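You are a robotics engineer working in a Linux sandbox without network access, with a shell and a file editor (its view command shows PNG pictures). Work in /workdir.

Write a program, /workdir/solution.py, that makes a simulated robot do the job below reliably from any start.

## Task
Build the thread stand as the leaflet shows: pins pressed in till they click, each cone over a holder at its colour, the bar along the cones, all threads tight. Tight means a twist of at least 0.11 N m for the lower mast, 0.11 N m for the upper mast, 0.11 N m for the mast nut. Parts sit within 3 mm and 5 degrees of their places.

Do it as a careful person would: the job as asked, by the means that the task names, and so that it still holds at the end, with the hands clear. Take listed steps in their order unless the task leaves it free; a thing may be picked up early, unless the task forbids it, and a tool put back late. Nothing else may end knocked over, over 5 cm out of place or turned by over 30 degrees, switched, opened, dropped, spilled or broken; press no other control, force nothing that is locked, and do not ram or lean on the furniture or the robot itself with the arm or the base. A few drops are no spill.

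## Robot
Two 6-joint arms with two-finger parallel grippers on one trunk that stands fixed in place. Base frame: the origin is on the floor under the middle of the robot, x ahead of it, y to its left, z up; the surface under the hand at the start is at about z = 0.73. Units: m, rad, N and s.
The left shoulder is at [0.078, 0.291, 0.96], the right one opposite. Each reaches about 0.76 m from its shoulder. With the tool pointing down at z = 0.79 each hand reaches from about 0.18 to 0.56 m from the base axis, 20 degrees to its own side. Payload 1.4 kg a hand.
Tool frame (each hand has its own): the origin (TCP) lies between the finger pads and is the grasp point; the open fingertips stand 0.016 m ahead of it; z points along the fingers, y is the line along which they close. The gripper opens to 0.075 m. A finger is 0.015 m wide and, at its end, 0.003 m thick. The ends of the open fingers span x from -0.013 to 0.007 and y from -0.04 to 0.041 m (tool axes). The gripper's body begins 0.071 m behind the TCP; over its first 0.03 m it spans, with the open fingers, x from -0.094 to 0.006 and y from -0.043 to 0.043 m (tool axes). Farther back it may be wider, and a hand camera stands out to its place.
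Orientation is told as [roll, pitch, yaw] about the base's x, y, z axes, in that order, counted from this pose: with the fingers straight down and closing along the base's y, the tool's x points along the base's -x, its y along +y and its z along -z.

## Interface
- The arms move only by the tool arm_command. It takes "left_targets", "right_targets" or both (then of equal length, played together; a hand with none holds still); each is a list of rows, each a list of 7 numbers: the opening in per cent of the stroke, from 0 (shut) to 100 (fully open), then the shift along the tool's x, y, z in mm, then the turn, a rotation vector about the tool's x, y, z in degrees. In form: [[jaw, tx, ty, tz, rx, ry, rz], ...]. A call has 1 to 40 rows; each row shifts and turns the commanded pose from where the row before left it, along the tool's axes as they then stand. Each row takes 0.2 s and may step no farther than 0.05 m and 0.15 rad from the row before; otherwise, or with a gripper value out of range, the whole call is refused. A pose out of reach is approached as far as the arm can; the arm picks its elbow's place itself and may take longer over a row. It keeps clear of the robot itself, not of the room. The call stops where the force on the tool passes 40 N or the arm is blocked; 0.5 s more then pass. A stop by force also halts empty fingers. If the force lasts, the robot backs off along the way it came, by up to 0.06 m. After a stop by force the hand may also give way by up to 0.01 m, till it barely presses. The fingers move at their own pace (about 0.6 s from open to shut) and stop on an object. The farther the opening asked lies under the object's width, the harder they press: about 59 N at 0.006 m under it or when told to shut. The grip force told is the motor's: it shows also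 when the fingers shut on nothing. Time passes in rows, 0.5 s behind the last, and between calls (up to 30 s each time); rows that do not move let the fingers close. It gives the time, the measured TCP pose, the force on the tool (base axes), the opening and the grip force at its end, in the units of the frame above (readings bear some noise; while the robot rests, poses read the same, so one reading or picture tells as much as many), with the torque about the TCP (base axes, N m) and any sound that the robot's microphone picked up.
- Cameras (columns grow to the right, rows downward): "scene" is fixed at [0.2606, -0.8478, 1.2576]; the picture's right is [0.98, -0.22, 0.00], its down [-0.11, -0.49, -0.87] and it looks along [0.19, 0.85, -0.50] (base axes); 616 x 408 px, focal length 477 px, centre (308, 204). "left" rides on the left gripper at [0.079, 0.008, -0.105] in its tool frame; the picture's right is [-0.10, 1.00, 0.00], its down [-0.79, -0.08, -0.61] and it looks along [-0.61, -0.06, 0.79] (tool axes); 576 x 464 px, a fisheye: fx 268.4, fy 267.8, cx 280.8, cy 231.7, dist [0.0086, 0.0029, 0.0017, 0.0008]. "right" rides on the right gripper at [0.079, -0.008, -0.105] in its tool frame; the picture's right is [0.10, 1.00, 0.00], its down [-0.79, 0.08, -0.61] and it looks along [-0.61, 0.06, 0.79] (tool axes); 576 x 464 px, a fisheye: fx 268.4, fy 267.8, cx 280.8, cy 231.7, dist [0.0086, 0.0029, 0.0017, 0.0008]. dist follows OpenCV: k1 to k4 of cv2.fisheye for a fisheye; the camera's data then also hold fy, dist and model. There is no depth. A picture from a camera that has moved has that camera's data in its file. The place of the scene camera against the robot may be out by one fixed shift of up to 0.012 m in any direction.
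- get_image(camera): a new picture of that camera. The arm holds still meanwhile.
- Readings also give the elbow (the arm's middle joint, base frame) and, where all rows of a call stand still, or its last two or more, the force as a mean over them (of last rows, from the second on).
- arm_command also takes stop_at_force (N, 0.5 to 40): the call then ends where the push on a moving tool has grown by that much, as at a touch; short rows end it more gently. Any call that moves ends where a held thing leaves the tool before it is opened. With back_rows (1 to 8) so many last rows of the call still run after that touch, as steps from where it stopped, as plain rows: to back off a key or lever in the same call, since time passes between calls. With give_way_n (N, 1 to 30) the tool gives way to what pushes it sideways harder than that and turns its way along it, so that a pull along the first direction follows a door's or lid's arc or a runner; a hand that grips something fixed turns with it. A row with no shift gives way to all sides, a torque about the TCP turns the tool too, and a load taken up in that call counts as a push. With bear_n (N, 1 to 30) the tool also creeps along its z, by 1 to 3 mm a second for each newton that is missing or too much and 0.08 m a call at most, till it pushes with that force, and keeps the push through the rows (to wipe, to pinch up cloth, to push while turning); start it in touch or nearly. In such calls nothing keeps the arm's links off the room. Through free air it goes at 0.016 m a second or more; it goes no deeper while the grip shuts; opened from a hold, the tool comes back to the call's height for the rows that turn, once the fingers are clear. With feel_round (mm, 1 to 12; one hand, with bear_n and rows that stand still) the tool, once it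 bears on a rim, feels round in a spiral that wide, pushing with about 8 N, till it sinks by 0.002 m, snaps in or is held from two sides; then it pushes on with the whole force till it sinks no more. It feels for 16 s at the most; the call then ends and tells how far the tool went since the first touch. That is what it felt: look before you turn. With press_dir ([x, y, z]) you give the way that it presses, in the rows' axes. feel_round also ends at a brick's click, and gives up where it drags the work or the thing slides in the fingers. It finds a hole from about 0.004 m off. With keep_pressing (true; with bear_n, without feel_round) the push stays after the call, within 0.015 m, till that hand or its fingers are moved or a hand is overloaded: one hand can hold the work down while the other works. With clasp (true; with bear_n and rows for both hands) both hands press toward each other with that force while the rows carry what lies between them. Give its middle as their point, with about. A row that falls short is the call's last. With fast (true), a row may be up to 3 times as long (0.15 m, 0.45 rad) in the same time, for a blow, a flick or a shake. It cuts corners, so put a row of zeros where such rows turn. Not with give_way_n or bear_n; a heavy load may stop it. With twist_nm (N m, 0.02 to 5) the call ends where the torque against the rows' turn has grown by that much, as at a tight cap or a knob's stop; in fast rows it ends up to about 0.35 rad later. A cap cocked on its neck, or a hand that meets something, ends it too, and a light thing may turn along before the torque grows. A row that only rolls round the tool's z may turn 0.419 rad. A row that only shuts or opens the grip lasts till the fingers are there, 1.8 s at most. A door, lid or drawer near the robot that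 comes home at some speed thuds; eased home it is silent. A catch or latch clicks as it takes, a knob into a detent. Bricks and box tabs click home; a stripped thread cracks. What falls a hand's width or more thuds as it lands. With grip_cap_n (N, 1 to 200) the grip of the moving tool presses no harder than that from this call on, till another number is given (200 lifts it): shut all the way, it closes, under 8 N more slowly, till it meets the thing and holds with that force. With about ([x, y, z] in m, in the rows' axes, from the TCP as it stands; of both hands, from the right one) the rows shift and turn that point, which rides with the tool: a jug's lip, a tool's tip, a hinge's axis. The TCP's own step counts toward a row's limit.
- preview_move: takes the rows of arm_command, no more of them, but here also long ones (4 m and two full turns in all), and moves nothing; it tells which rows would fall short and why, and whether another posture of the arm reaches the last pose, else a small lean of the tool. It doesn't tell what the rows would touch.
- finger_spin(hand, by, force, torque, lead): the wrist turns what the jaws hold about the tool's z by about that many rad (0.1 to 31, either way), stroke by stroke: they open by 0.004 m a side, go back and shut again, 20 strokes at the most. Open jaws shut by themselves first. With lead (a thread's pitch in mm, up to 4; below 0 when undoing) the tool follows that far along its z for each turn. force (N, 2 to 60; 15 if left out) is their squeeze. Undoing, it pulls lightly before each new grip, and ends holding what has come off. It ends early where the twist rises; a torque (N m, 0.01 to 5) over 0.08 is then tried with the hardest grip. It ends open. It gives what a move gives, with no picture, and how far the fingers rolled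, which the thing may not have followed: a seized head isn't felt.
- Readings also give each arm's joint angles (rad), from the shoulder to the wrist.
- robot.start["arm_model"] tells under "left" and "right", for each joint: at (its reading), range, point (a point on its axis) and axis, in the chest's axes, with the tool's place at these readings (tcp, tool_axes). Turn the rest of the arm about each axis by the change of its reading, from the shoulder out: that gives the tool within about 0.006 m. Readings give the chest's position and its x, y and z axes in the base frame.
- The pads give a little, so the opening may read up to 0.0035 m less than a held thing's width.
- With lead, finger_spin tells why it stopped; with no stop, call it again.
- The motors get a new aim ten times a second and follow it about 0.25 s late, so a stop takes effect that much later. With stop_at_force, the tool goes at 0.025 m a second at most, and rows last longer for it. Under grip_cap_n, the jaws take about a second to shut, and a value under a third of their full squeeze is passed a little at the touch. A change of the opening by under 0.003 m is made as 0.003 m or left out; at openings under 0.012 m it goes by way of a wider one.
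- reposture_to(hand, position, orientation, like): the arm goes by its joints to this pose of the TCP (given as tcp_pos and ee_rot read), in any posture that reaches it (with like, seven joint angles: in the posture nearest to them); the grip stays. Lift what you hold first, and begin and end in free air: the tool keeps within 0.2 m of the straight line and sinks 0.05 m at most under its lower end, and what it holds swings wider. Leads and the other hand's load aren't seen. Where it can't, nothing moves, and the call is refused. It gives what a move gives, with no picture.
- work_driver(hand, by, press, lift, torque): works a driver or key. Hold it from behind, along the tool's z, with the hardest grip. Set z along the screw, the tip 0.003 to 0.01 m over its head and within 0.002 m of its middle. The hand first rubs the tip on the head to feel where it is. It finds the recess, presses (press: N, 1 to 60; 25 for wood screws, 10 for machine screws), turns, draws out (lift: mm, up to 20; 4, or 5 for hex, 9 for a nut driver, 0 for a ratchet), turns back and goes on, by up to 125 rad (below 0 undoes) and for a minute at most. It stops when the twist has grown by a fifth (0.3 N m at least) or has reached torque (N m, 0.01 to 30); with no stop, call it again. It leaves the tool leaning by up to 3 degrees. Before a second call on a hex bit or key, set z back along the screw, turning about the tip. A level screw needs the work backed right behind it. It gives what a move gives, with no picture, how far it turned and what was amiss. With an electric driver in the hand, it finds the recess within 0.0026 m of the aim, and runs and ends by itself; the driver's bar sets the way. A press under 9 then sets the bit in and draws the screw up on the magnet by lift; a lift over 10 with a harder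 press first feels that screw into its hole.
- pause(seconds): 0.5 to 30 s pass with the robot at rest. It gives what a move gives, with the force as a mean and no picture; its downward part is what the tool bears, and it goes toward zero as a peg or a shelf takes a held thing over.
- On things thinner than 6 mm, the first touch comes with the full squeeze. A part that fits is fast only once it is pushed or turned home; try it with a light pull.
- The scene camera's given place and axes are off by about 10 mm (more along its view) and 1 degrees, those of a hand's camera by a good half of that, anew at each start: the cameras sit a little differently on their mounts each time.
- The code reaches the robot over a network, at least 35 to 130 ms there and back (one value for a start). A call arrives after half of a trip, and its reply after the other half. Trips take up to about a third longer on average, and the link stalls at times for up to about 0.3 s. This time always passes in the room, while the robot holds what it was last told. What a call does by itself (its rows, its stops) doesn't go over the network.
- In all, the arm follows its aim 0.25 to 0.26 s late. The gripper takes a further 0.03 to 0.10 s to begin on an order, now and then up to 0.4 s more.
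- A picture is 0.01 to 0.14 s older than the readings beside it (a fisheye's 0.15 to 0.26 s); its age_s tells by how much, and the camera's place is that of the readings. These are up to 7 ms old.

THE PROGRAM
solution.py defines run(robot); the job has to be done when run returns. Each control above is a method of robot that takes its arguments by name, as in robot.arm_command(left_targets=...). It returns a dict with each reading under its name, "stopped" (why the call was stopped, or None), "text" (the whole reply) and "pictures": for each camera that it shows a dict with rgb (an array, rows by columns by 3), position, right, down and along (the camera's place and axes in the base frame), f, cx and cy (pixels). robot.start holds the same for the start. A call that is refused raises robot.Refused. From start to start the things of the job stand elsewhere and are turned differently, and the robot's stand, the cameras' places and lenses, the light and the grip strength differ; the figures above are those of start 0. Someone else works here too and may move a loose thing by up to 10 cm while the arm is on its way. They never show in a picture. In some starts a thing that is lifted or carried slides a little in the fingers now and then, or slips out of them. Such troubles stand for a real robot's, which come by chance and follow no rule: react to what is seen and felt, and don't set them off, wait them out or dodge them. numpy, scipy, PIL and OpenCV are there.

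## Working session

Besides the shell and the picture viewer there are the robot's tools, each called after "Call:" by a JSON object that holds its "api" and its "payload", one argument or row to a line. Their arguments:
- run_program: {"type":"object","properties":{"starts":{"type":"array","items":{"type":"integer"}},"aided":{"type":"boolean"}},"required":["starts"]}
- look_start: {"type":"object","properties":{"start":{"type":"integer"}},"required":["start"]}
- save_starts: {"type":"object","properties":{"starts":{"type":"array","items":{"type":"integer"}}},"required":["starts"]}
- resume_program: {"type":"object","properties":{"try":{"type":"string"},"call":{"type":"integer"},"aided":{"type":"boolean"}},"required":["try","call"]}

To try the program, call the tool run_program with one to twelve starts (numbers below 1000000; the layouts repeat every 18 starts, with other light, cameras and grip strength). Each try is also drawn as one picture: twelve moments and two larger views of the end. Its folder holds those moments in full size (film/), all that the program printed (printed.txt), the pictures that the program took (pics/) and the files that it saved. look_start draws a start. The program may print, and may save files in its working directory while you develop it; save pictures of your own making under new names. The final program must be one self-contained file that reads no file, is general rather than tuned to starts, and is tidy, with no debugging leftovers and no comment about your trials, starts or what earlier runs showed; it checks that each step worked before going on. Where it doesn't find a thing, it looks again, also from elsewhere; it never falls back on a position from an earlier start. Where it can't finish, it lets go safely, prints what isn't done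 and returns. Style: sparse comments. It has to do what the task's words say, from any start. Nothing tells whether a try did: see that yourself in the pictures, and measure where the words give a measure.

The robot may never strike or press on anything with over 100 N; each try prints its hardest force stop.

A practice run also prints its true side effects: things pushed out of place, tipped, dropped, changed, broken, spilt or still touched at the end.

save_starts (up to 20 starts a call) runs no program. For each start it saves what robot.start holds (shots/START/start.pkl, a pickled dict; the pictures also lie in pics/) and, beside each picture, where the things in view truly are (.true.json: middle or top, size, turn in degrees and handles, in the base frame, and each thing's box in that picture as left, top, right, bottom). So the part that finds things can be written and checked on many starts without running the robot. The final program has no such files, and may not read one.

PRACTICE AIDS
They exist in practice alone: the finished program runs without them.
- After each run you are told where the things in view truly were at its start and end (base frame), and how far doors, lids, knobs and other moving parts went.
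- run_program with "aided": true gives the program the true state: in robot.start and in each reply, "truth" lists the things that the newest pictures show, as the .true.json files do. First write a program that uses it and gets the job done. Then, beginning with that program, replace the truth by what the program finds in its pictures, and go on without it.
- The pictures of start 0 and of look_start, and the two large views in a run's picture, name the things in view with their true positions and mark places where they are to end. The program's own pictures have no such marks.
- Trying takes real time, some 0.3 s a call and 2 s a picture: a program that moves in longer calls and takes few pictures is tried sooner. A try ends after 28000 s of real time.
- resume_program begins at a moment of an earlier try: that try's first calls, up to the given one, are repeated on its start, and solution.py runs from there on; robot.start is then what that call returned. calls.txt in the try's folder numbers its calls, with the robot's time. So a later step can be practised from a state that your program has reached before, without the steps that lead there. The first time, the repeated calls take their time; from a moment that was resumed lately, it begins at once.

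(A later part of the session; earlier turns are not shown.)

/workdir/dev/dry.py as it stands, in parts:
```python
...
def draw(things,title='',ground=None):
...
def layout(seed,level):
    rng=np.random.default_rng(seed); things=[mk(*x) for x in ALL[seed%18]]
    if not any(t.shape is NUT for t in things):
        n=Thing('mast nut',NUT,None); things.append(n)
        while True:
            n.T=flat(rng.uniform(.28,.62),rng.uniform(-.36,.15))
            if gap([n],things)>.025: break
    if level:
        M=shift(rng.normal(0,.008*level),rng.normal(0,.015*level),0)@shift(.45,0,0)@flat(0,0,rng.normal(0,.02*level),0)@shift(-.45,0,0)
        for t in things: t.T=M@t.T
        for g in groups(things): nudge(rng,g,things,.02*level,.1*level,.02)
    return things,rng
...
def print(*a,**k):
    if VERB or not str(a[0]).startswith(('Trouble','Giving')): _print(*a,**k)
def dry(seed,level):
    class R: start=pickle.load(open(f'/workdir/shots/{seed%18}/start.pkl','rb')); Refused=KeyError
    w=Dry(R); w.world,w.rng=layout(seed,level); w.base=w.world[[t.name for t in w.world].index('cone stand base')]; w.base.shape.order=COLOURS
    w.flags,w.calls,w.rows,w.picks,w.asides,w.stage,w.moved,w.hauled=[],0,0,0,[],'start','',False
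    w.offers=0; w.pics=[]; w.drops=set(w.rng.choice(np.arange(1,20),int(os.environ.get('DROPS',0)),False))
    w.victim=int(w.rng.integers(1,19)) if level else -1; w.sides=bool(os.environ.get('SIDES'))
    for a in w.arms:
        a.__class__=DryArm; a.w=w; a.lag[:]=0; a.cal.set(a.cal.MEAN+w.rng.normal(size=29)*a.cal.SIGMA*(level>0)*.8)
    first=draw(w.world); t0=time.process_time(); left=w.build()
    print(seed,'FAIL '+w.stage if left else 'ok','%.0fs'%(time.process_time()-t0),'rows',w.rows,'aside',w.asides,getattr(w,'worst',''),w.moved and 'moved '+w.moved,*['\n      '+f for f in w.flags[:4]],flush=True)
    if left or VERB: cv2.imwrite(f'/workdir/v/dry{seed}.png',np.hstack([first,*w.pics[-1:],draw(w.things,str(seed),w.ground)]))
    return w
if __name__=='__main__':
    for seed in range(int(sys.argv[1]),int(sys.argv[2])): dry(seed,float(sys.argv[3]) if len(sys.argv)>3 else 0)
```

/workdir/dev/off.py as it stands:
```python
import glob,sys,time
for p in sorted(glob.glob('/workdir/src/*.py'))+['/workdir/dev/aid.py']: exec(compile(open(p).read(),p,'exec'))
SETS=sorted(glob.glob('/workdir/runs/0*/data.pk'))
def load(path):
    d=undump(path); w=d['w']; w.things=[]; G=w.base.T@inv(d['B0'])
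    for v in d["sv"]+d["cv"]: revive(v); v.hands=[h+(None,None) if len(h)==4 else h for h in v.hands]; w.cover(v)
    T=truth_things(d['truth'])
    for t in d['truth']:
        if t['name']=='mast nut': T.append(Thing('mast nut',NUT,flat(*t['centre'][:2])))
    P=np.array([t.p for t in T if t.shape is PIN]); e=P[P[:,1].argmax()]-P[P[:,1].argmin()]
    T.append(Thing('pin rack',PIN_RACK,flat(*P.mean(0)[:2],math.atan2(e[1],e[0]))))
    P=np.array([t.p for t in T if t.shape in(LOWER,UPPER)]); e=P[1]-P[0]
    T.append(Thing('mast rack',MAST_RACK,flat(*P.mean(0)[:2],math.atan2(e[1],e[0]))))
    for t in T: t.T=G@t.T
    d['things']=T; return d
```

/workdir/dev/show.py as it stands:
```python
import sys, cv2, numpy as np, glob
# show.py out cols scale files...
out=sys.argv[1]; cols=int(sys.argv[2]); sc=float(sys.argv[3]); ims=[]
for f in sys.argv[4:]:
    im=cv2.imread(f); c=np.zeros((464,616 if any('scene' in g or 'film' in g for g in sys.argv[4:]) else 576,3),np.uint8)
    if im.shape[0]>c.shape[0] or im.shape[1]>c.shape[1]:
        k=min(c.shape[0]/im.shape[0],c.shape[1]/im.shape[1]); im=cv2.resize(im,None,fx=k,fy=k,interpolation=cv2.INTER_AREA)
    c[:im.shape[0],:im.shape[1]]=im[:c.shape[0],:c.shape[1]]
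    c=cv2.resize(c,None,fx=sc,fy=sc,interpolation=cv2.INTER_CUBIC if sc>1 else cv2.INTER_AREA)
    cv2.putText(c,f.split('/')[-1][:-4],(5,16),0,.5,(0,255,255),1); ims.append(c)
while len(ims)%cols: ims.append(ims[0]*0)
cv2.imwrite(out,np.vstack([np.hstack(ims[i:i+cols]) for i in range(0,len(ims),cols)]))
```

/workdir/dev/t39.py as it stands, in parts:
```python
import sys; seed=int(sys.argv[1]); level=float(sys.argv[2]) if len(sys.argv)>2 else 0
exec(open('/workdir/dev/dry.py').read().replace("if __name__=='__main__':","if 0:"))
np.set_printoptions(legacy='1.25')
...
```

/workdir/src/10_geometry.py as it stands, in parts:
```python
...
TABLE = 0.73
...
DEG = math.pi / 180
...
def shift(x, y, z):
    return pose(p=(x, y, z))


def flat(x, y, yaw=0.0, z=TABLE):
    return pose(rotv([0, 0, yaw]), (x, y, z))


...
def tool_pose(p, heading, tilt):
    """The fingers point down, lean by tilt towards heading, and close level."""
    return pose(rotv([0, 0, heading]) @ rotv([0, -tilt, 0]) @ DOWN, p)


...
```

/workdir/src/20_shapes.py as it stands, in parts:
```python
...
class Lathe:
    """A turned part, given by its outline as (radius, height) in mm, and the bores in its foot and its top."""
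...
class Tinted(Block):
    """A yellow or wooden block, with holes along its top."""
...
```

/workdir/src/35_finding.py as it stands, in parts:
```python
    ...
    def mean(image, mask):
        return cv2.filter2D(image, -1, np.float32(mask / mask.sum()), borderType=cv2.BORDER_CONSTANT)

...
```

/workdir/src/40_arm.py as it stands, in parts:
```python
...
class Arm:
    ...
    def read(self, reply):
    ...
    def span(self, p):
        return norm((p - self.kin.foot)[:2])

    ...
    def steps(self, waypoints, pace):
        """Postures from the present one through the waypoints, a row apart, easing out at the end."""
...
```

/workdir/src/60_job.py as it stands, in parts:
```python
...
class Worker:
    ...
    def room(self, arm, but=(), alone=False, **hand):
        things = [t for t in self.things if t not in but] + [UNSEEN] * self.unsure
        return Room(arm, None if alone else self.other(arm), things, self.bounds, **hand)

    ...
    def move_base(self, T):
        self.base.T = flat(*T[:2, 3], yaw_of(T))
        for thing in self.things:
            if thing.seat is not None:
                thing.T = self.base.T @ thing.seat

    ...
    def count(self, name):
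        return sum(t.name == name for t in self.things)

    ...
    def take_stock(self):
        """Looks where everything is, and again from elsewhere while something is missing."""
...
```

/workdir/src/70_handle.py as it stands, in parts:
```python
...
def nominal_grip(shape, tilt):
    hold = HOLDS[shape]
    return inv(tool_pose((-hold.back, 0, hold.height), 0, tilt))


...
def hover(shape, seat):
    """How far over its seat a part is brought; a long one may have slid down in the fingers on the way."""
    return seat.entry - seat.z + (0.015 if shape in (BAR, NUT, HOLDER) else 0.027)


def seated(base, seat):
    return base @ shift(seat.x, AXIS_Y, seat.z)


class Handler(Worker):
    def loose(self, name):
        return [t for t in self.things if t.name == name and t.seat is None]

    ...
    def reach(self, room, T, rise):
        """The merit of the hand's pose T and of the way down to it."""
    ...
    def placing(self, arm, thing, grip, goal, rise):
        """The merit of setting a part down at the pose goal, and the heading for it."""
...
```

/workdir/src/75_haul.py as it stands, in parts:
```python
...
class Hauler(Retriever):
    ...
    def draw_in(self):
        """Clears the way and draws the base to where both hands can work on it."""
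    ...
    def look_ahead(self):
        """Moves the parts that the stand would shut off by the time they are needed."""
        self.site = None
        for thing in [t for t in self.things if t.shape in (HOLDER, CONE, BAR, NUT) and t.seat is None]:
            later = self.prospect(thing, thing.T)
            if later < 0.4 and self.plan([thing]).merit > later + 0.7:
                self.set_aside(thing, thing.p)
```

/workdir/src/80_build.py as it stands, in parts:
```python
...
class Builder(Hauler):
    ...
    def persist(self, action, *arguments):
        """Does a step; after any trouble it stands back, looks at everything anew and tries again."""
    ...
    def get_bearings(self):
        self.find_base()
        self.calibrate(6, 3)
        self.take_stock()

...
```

```bash
cd /workdir; sed -i "s/n=Thing('mast nut',NUT,None)/n=Thing('mast nut',NUT,np.eye(4))/" dev/dry.py
python3 - <<'E'
s=open('/workdir/dev/dry.py').read()
a=s.index("def dry(seed,level):"); b=s.index("    first=draw(w.world)")
body=s[a:b].replace("def dry(seed,level):","def setup(seed,level):")+"    return w\ndef dry(seed,level):\n    w=setup(seed,level)\n"
s=s[:a]+body+s[b:]
open('/workdir/dev/dry.py','w').write(s)
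E
cat > dev/fall.py <<'E'
"""single drops in dry runs: python3 dev/fall.py first last stages [reps]"""
__name__='x'; exec(open('/workdir/dev/dry.py').read())
import copy
Lathe.__deepcopy__=Tinted.__deepcopy__=lambda s,m:s
def ready(seed):
    w=setup(seed,0); w.robot=None
    for a in w.arms: a.robot=None
    w.get_bearings(); w.draw_in(); w.take_stock(); w.look_ahead(); return w
def skip(w,step):
    name,seat=step; t=w.loose(name)[0]; t.seat=seated(np.eye(4),seat); w.move_base(w.base.T)
def trial(w0,k,rep,seed):
    w=copy.deepcopy(w0); steps=w.steps(); w.rng=np.random.default_rng(seed*1000+k*20+rep); w.flags,w.asides,w.drops,w.offers,w.stage=[],[],{1},0,'s%d'%k
    for s in steps[:k]: skip(w,s)
    t0=time.process_time()
    try: w.persist(w.mount,*steps[k]); ok=True
    except Trouble: ok=False
    fl=[f for f in w.flags if 'slipped' not in f]
    if not ok or fl or VERB:
        print(seed,k,rep,'ok' if ok else 'FAIL','%.0fs'%(time.process_time()-t0),w.asides,*['\n      '+f for f in fl[:2]],flush=True)
        if w.pics: cv2.imwrite(f'/workdir/v/fall{seed}_{k}_{rep}.png',np.hstack([w.pics[-1],draw(w.things,f'{seed} {k} {rep}',w.ground)]))
    return ok,w.asides.count('lay'),time.process_time()-t0
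stats={}
for seed in range(int(sys.argv[1]),int(sys.argv[2])):
    w0=ready(seed)
    for k in map(int,sys.argv[3].split(',')):
        for rep in ([int(x) for x in sys.argv[4].split(',')] if len(sys.argv)>4 else [0]): stats.setdefault(k,[]).append(trial(w0,k,rep,seed))
for k,v in stats.items(): v=np.array(v); print('stage',k,'ok %d/%d lays %.1f time %.0f'%(v[:,0].sum(),len(v),v[:,1].mean(),v[:,2].mean()))
E
cat > dev/fall2.sh <<'E'
#!/bin/bash
m=$(( ($1+$2)/2 )); cd /workdir
timeout ${T:-560} python3 dev/fall.py $1 $m $3 $4 > /tmp/d1.txt 2>&1 &
timeout ${T:-560} python3 dev/fall.py $m $2 $3 $4 > /tmp/d2.txt 2>&1; wait; cat /tmp/d1.txt /tmp/d2.txt | sed "s/'//g"
E
chmod +x dev/fall2.sh; time dev/fall2.sh 0 18 0,2 0,1 | cut -c1-150
```

```text
0 2 1 FAIL 5s [DROP ol pin on, lay, lay, lay, lay, lay] 
      s2: there is no free spot for the spool pin @lay_down<take_up<bring<mount 
      s2: there is no free spot for the spool pin @lay_down<set_aside<offer<offer
4 0 0 FAIL 5s [DROP ol pin] 
      s0: the fallen spool pin cant be taken @take_up<bring<mount<persist
4 2 1 FAIL 5s [DROP ol pin] 
      s2: the fallen spool pin cant be taken @take_up<bring<mount<persist
5 0 1 FAIL 2s [DROP ol pin on, lay, lay, lay, lay, lay] 
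      s0: there is no free spot for the spool pin @lay_down<take_up<bring<mount 
      s0: there is no free spot for the spool pin @lay_down<set_aside<offer<offer
5 2 1 FAIL 2s [DROP ol pin on, lay, lay, lay, lay, lay] 
      s2: there is no free spot for the spool pin @lay_down<take_up<bring<mount 
      s2: there is no free spot for the spool pin @lay_down<set_aside<offer<offer
8 0 0 FAIL 7s [DROP ol pin, lay, lay, lay, lay, lay] 
      s0: there is no free spot for the spool pin @lay_down<take_up<bring<mount 
      s0: there is no free spot for the spool pin @lay_down<set_aside<offer<offer
stage 0 ok 15/18 lays 0.8 time 2
stage 2 ok 15/18 lays 0.7 time 2
10 2 1 FAIL 5s [DROP ol pin] 
      s2: the fallen spool pin cant be taken @take_up<bring<mount<persist
11 0 0 FAIL 3s [DROP ol pin on, lay, lay, lay, lay, lay] 
      s0: there is no free spot for the spool pin @lay_down<take_up<bring<mount 
      s0: there is no free spot for the spool pin @lay_down<set_aside<offer<offer
11 2 1 FAIL 16s [DROP ol pin on, lay, lay, lay, lay, lay] 
      s2: there is no free spot for the spool pin @lay_down<take_up<bring<mount 
      s2: there is no free spot for the spool pin @lay_down<set_aside<offer<offer
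12 0 1 FAIL 4s [DROP ol pin] 
      s0: the fallen spool pin cant be taken @take_up<bring<mount<persist
13 2 1 FAIL 9s [DROP ol pin on, lay, lay, lay, lay, lay] 
      s2: there is no free spot for the spool pin @lay_down<take_up<bring<mount 
      s2: there is no free spot for the spool pin @lay_down<set_aside<offer<offer
14 2 0 FAIL 5s [DROP ol pin on, lay, lay, lay, lay, lay] 
      s2: there is no free spot for the spool pin @lay_down<take_up<bring<mount 
      s2: there is no free spot for the spool pin @lay_down<set_aside<offer<offer
14 2 1 FAIL 5s [DROP ol pin, lay, lay, lay, lay, lay] 
      s2: there is no free spot for the spool pin @lay_down<take_up<bring<mount 
      s2: there is no free spot for the spool pin @lay_down<set_aside<offer<offer
15 2 1 FAIL 4s [DROP ol pin on, lay, lay, lay, lay, lay] 
      s2: there is no free spot for the spool pin @lay_down<take_up<bring<mount 
      s2: there is no free spot for the spool pin @lay_down<set_aside<offer<offer
stage 0 ok 16/18 lays 0.6 time 2
stage 2 ok 12/18 lays 1.5 time 3
real	2m46.226s
user	5m7.142s
sys	0m1.283s
```

```bash
cd /workdir; V=1 python3 dev/fall.py 0 1 2 1 2>&1 | cut -c1-200 | head -30; python3 dev/show.py v/m.png 2 0.8 v/fall0_2_1.png v/fall4_0_0.png v/fall4_2_1.png v/fall5_0_1.png v/fall8_0_0.png v/fall10_2_1.png v/fall12_0_1.png v/fall14_2_1.png
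```

```text
   site [array([ 0.44, -0.07])] [np.float64(0.525044441395849), np.float64(0.438501737373707)] (array([ 0.29, -0.08,  0.73]), 1.5707963267948966) ['mast nut']
   aside mast nut 1.52 1 (array([0.35, 0.08, 0.73]), 0.0, 'right')
   plan 1.82 ('left', 'spool pin', 0.35, -0.18575146990923)
Trouble: the spool pin slipped out of the fingers.
   righting spool pin -inf None
   plain 0.75 ('left', 1.7707963267948963)
   lay spool pin -inf 40 False
Trouble: there is no free spot for the spool pin.
   lay spool pin -inf 40 False
Trouble: there is no free spot for the spool pin.
   lay spool pin -inf 40 False
Trouble: there is no free spot for the spool pin.
   lay spool pin -inf 40 False
Trouble: there is no free spot for the spool pin.
   lay spool pin -inf 40 False
Trouble: there is no free spot for the spool pin.
0 2 1 FAIL 5s ['DROP ol pin on', 'lay', 'lay', 'lay', 'lay', 'lay'] 
      s2: there is no free spot for the spool pin @lay_down<take_up<bring<mount 
      s2: there is no free spot for the spool pin @lay_down<set_aside<offer<offer
stage 2 ok 0/1 lays 5.0 time 5
```

View /workdir/v/m.png

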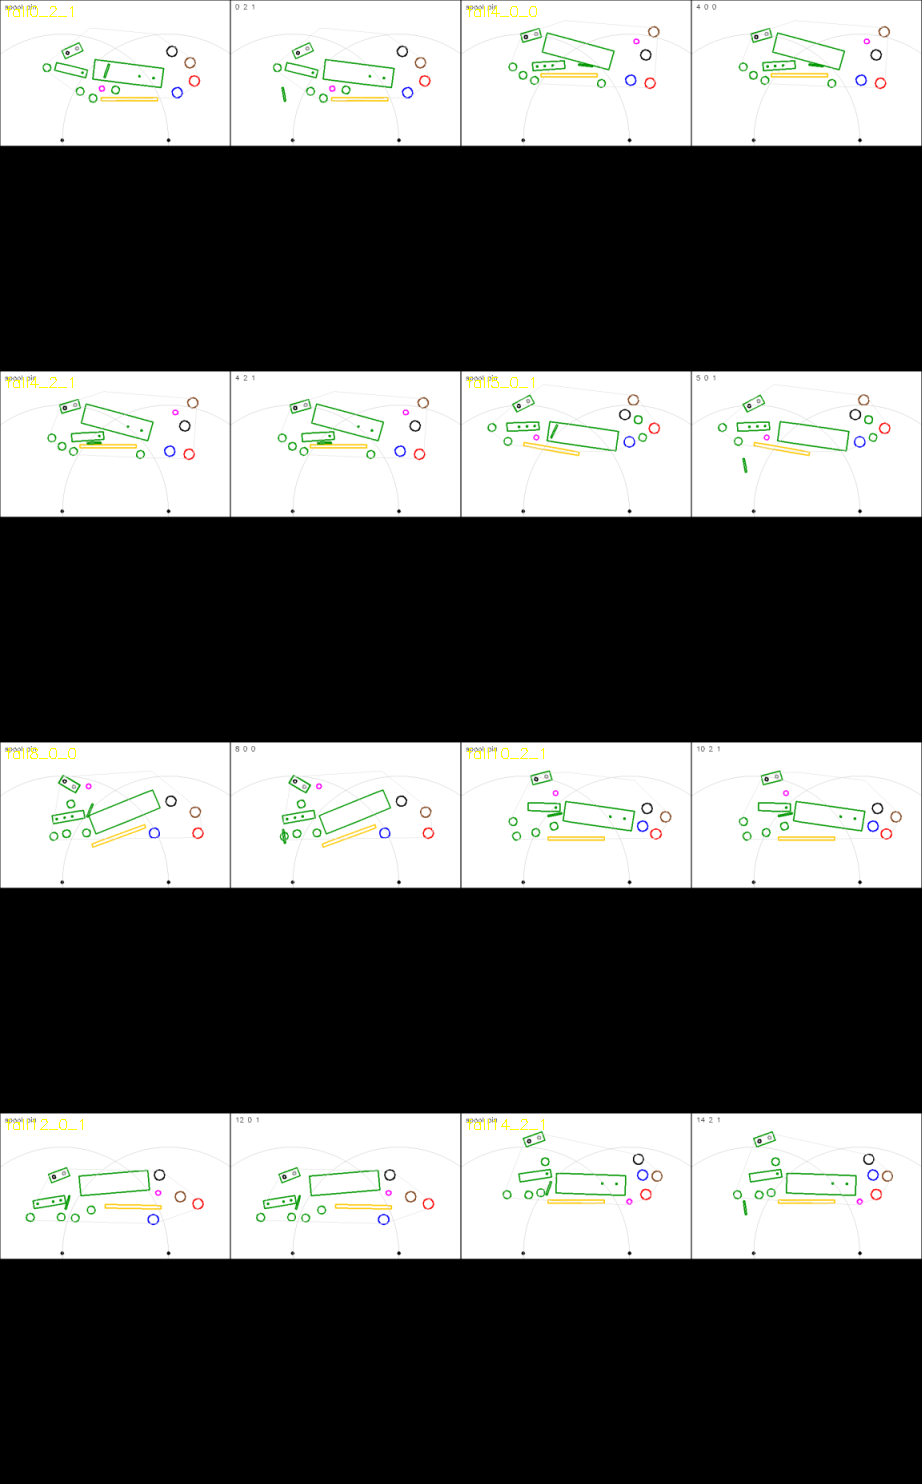

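```bash
cd /workdir; cat > /tmp/t.py <<'E'
import sys; sys.argv=['x','0','0','0']
exec(open('/workdir/dev/fall.py').read())
w=ready(0); steps=w.steps()
for k in (0,1,3,4,5):
    w1=copy.deepcopy(w)
    for s in steps[:k]: skip(w1,s)
    name,seat=steps[k]; t=w1.loose(name)[0]; t.fallen=True
    for dh in (0,.014):
        for arm in w1.arms:
            row=''
            for tilt in np.arange(-1.6,1.65,.1):
                g=nominal_grip(t.shape,tilt)@shift(0,0,-dh)
                m=w1.placing(arm,t,g,seated(w1.base.T,seat),hover(t.shape,seat))[0]
                row+='.' if m==-np.inf else str(int(np.clip(m*10,0,9)))
            print(k,dh,arm.name[0],'r %.2f'%arm.span(seated(w1.base.T,seat)[:3,3]),row[:16],row[16:])
w.things=[w.base]; w.base.T=flat(.9,0); arm=w.left; room=w.room(arm,alone=True,width=.026)
for r in (.2,.25,.3,.35,.4,.45,.5,.55):
    out=[]
    for h in (0,30,60,90,110):
        ok=[t for t in np.arange(-1,1.2,.05) if w.reach(room,tool_pose((.06+r,.3,TABLE+.0135*math.cos(t)+.003*math.sin(t)+.0055),h*DEG,t),.056)>-9]
        out.append('%5.2f..%4.2f'%(ok[0],ok[-1]) if ok else '     -     ')
    print(r,*out)
E
python3 /tmp/t.py; python3 dev/show.py v/m.png 3 0.8 shots/0/pics/*scene.png shots/1/pics/*scene.png shots/2/pics/*scene.png shots/3/pics/*scene.png shots/4/pics/*scene.png shots/5/pics/*scene.png
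```

```text
0 0 l r 0.62 ................ .......999997....
0 0 r r 0.36 .......788889999 9999999999996....
0 0.014 l r 0.62 ................ .......9999997...
0 0.014 r r 0.36 .....37788889999 9999999999999....
1 0 l r 0.57 ................ ....79999998.....
1 0 r r 0.39 .......778888999 9999999999994....
1 0.014 l r 0.57 ................ ....6999999993...
1 0.014 r r 0.39 .....37778888899 9999999999999....
3 0 l r 0.45 ..........778888 9999999999985....
3 0 r r 0.54 ................ ...8999999970....
3 0.014 l r 0.45 .........4777888 99999999999984...
3 0.014 r r 0.54 ................ ...7999999998....
4 0 l r 0.52 ................ ...8999999999994.
4 0 r r 0.43 .......777778888 9999999999999994.
4 0.014 l r 0.52 ................ ...79999999999988
4 0.014 r r 0.43 ........77778888 9999999999999998.
5 0 l r 0.52 ................ .....999999999999
5 0 r r 0.43 ................ ..999999999999999
5 0.014 l r 0.52 ................ .....899999999999
5 0.014 r r 0.43 ................ ..999999999999999
0.2 -0.65..-0.15 -0.65..-0.15 -0.55..0.30 -0.35..0.65 -0.40..0.30
0.25 -0.65..0.30 -0.65..0.50 -0.55..0.85 -0.40..0.75 -0.45..0.30
0.3 -0.60..0.85 -0.65..0.85 -0.60..0.85 -0.40..0.80 -0.45..0.30
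0.35 -0.45..0.85 -0.50..0.85 -0.60..0.85 -0.40..0.85 -0.45..0.35
0.4 -0.25..0.85 -0.35..0.85 -0.55..0.85 -0.45..0.85 -0.50..0.35
0.45 -0.10..0.85 -0.15..0.85 -0.30..0.85 -0.45..0.85 -0.50..0.35
0.5  0.10..0.85  0.10..0.85  0.00..0.85 -0.45..0.80 -0.50..0.35
0.55  0.30..0.85  0.35..0.85  0.45..0.85      -      -0.50..-0.20
```

View /workdir/v/m.png

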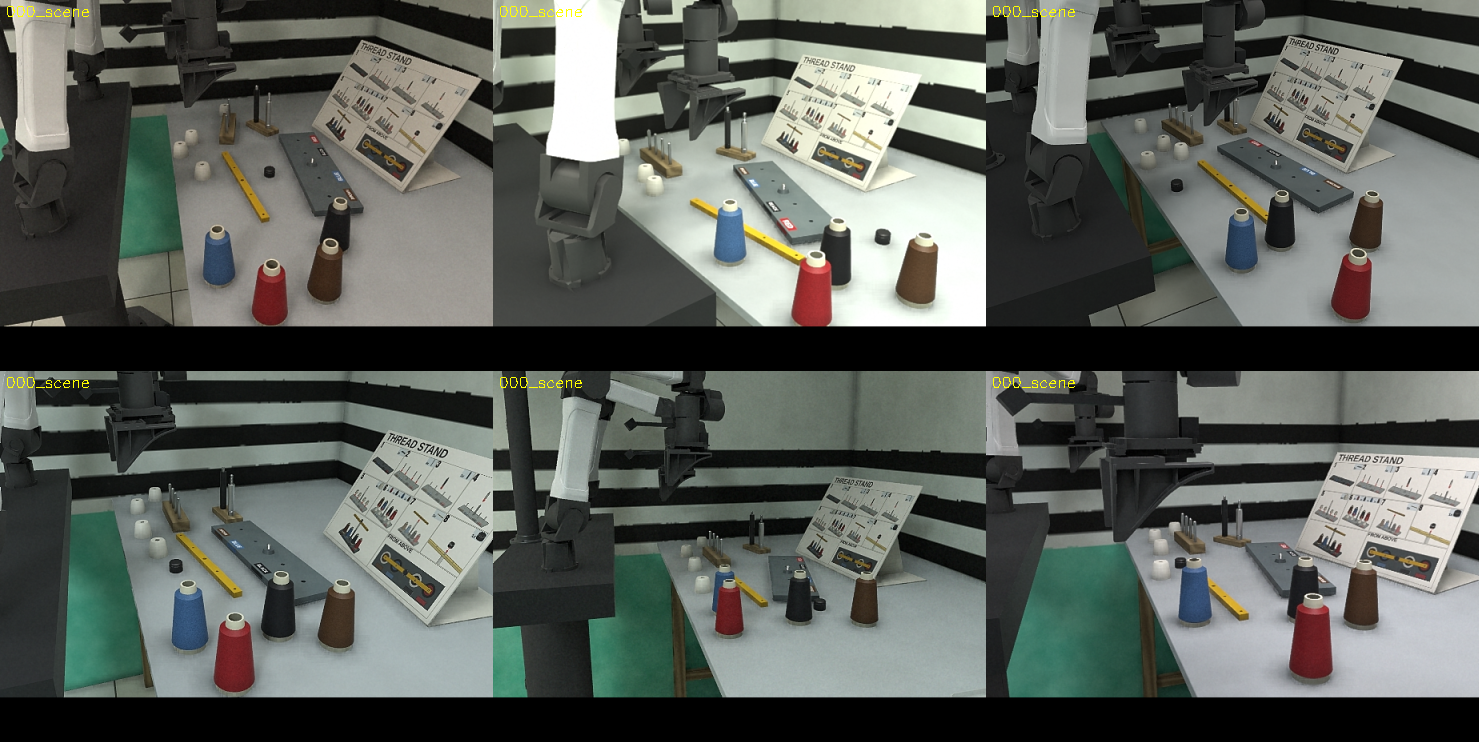

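```bash
cd /workdir; time dev/fall2.sh 0 18 4,5,7,11,14,15 0 | cut -c1-130 | grep -v "set_aside<\(offer\|tidy\)"
```

```text
0 4 0 FAIL 3s [DROP r mast, lay, lay, lay, lay, lay] 
      s4: there is no free spot for the lower mast @lay_down<take_up<bring<mount 
1 4 0 FAIL 2s [DROP r mast] 
      s4: the fallen lower mast cant be taken @take_up<bring<mount<persist
1 5 0 FAIL 1s [DROP r mast on] 
      s5: the fallen upper mast cant be taken @take_up<bring<mount<persist
1 15 0 FAIL 20s [DROP st nut on] 
      s15: the right hand has no free way @go<visit<grasp<grasp
3 4 0 FAIL 4s [DROP r mast] 
      s4: the fallen lower mast cant be taken @take_up<bring<mount<persist
3 5 0 FAIL 4s [DROP r mast on] 
      s5: the fallen upper mast cant be taken @take_up<bring<mount<persist
3 15 0 FAIL 11s [DROP st nut on inv] 
      s15: the fallen mast nut cant be taken @take_up<tidy<persist
5 4 0 FAIL 5s [DROP r mast on, lay, lay, lay, lay, lay] 
      s4: there is no free spot for the lower mast @lay_down<take_up<bring<mount 
5 5 0 FAIL 2s [DROP r mast on, lay, lay, lay, lay, lay] 
      s5: there is no free spot for the upper mast @lay_down<take_up<bring<mount 
5 7 0 FAIL 6s [DROP holder, lay, lay, lay, lay, lay] 
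      s7: there is no free spot for the cone holder @lay_down<take_up<tidy<persist 
5 11 0 FAIL 7s [cone, DROP d cone] 
      s11: the fallen black thread cone cant be taken @take_up<tidy<persist
6 4 0 FAIL 3s [DROP r mast, lay, lay, lay, lay, lay] 
      s4: there is no free spot for the lower mast @lay_down<take_up<bring<mount 
6 5 0 FAIL 2s [DROP r mast on, lay, lay, lay, lay, lay] 
      s5: there is no free spot for the upper mast @lay_down<take_up<bring<mount 
6 14 0 ok 25s [DROP de bar, bar, bar] 
      s14: the right hand has no free way @go<visit<put_down<set_aside
7 14 0 FAIL 30s [DROP de bar, bar] 
      s14: the thread guide bar is out of reach @set_aside<set_aside<bring<mount
8 4 0 FAIL 4s [DROP r mast, lay, lay, lay, lay, lay] 
      s4: there is no free spot for the lower mast @lay_down<take_up<bring<mount 
8 15 0 FAIL 4s [DROP st nut on] 
      s15: the fallen mast nut cant be taken @take_up<tidy<persist
stage 4 ok 3/9 lays 2.3 time 3
stage 5 ok 5/9 lays 1.3 time 2
stage 7 ok 8/9 lays 1.3 time 9
stage 11 ok 8/9 lays 0.4 time 5
stage 14 ok 8/9 lays 0.0 time 17
stage 15 ok 6/9 lays 0.2 time 9
9 14 0 ok 16s [DROP de bar, bar, bar] 
      s14: the left hand has no free way @go<visit<put_down<set_aside
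9 15 0 FAIL 7s [DROP st nut on] 
      s15: the left hand has no free way @go<visit<grasp<grasp
10 5 0 ok 2s [DROP r mast on, lay] 
      TOUCH -4 put_down<lay_down<take_up 
      TOUCH -4 set_jaw<release<put_down<lay_down<take_up
10 15 0 FAIL 3s [DROP st nut] 
      s15: the fallen mast nut cant be taken @take_up<tidy<persist
11 4 0 FAIL 2s [DROP r mast] 
      s4: the fallen lower mast cant be taken @take_up<bring<mount<persist
11 14 0 FAIL 1s [DROP de bar on] 
      s14: the fallen thread guide bar cant be taken @take_up<tidy<persist
11 15 0 ok 21s [DROP st nut on inv, lay, lay, nut] 
      s15: the left hand has no free way @go<visit<put_down<lay_down 
      s15: the mast nut still lies on its side @tidy<persist
13 5 0 FAIL 2s [DROP r mast] 
      s5: the fallen upper mast cant be taken @take_up<bring<mount<persist
14 4 0 FAIL 4s [DROP r mast, lay, lay, lay, lay, lay] 
      s4: there is no free spot for the lower mast @lay_down<take_up<bring<mount 
14 5 0 FAIL 1s [DROP r mast] 
      s5: the fallen upper mast cant be taken @take_up<bring<mount<persist
14 15 0 FAIL 9s [DROP st nut on inv] 
      s15: the fallen mast nut cant be taken @take_up<tidy<persist
15 4 0 FAIL 2s [DROP r mast on, lay, lay, lay, lay, lay] 
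      s4: there is no free spot for the lower mast @lay_down<take_up<bring<mount 
15 5 0 FAIL 3s [DROP r mast, lay, lay, lay, lay, lay] 
      s5: there is no free spot for the upper mast @lay_down<take_up<bring<mount 
15 7 0 FAIL 17s [DROP holder inv, lay, lay, lay, lay, lay] 
      s7: there is no free spot for the cone holder @lay_down<take_up<tidy<persist 
16 11 0 FAIL 4s [DROP d cone] 
      s11: the fallen black thread cone cant be taken @take_up<tidy<persist
17 4 0 FAIL 1s [DROP r mast on] 
      s4: the fallen lower mast cant be taken @take_up<bring<mount<persist
17 5 0 ok 2s [DROP r mast, lay] 
      TOUCH -7 put_down<lay_down<take_up 
      TOUCH -7 set_jaw<release<put_down<lay_down<take_up
17 7 0 FAIL 6s [DROP holder on] 
      s7: the fallen cone holder cant be taken @take_up<tidy<persist
stage 4 ok 5/9 lays 1.3 time 2
stage 5 ok 6/9 lays 1.0 time 2
stage 7 ok 7/9 lays 0.8 time 7
stage 11 ok 8/9 lays 0.3 time 4
stage 14 ok 8/9 lays 0.0 time 17
stage 15 ok 6/9 lays 0.7 time 11
real	8m8.060s
user	15m36.845s
sys	0m1.674s
```

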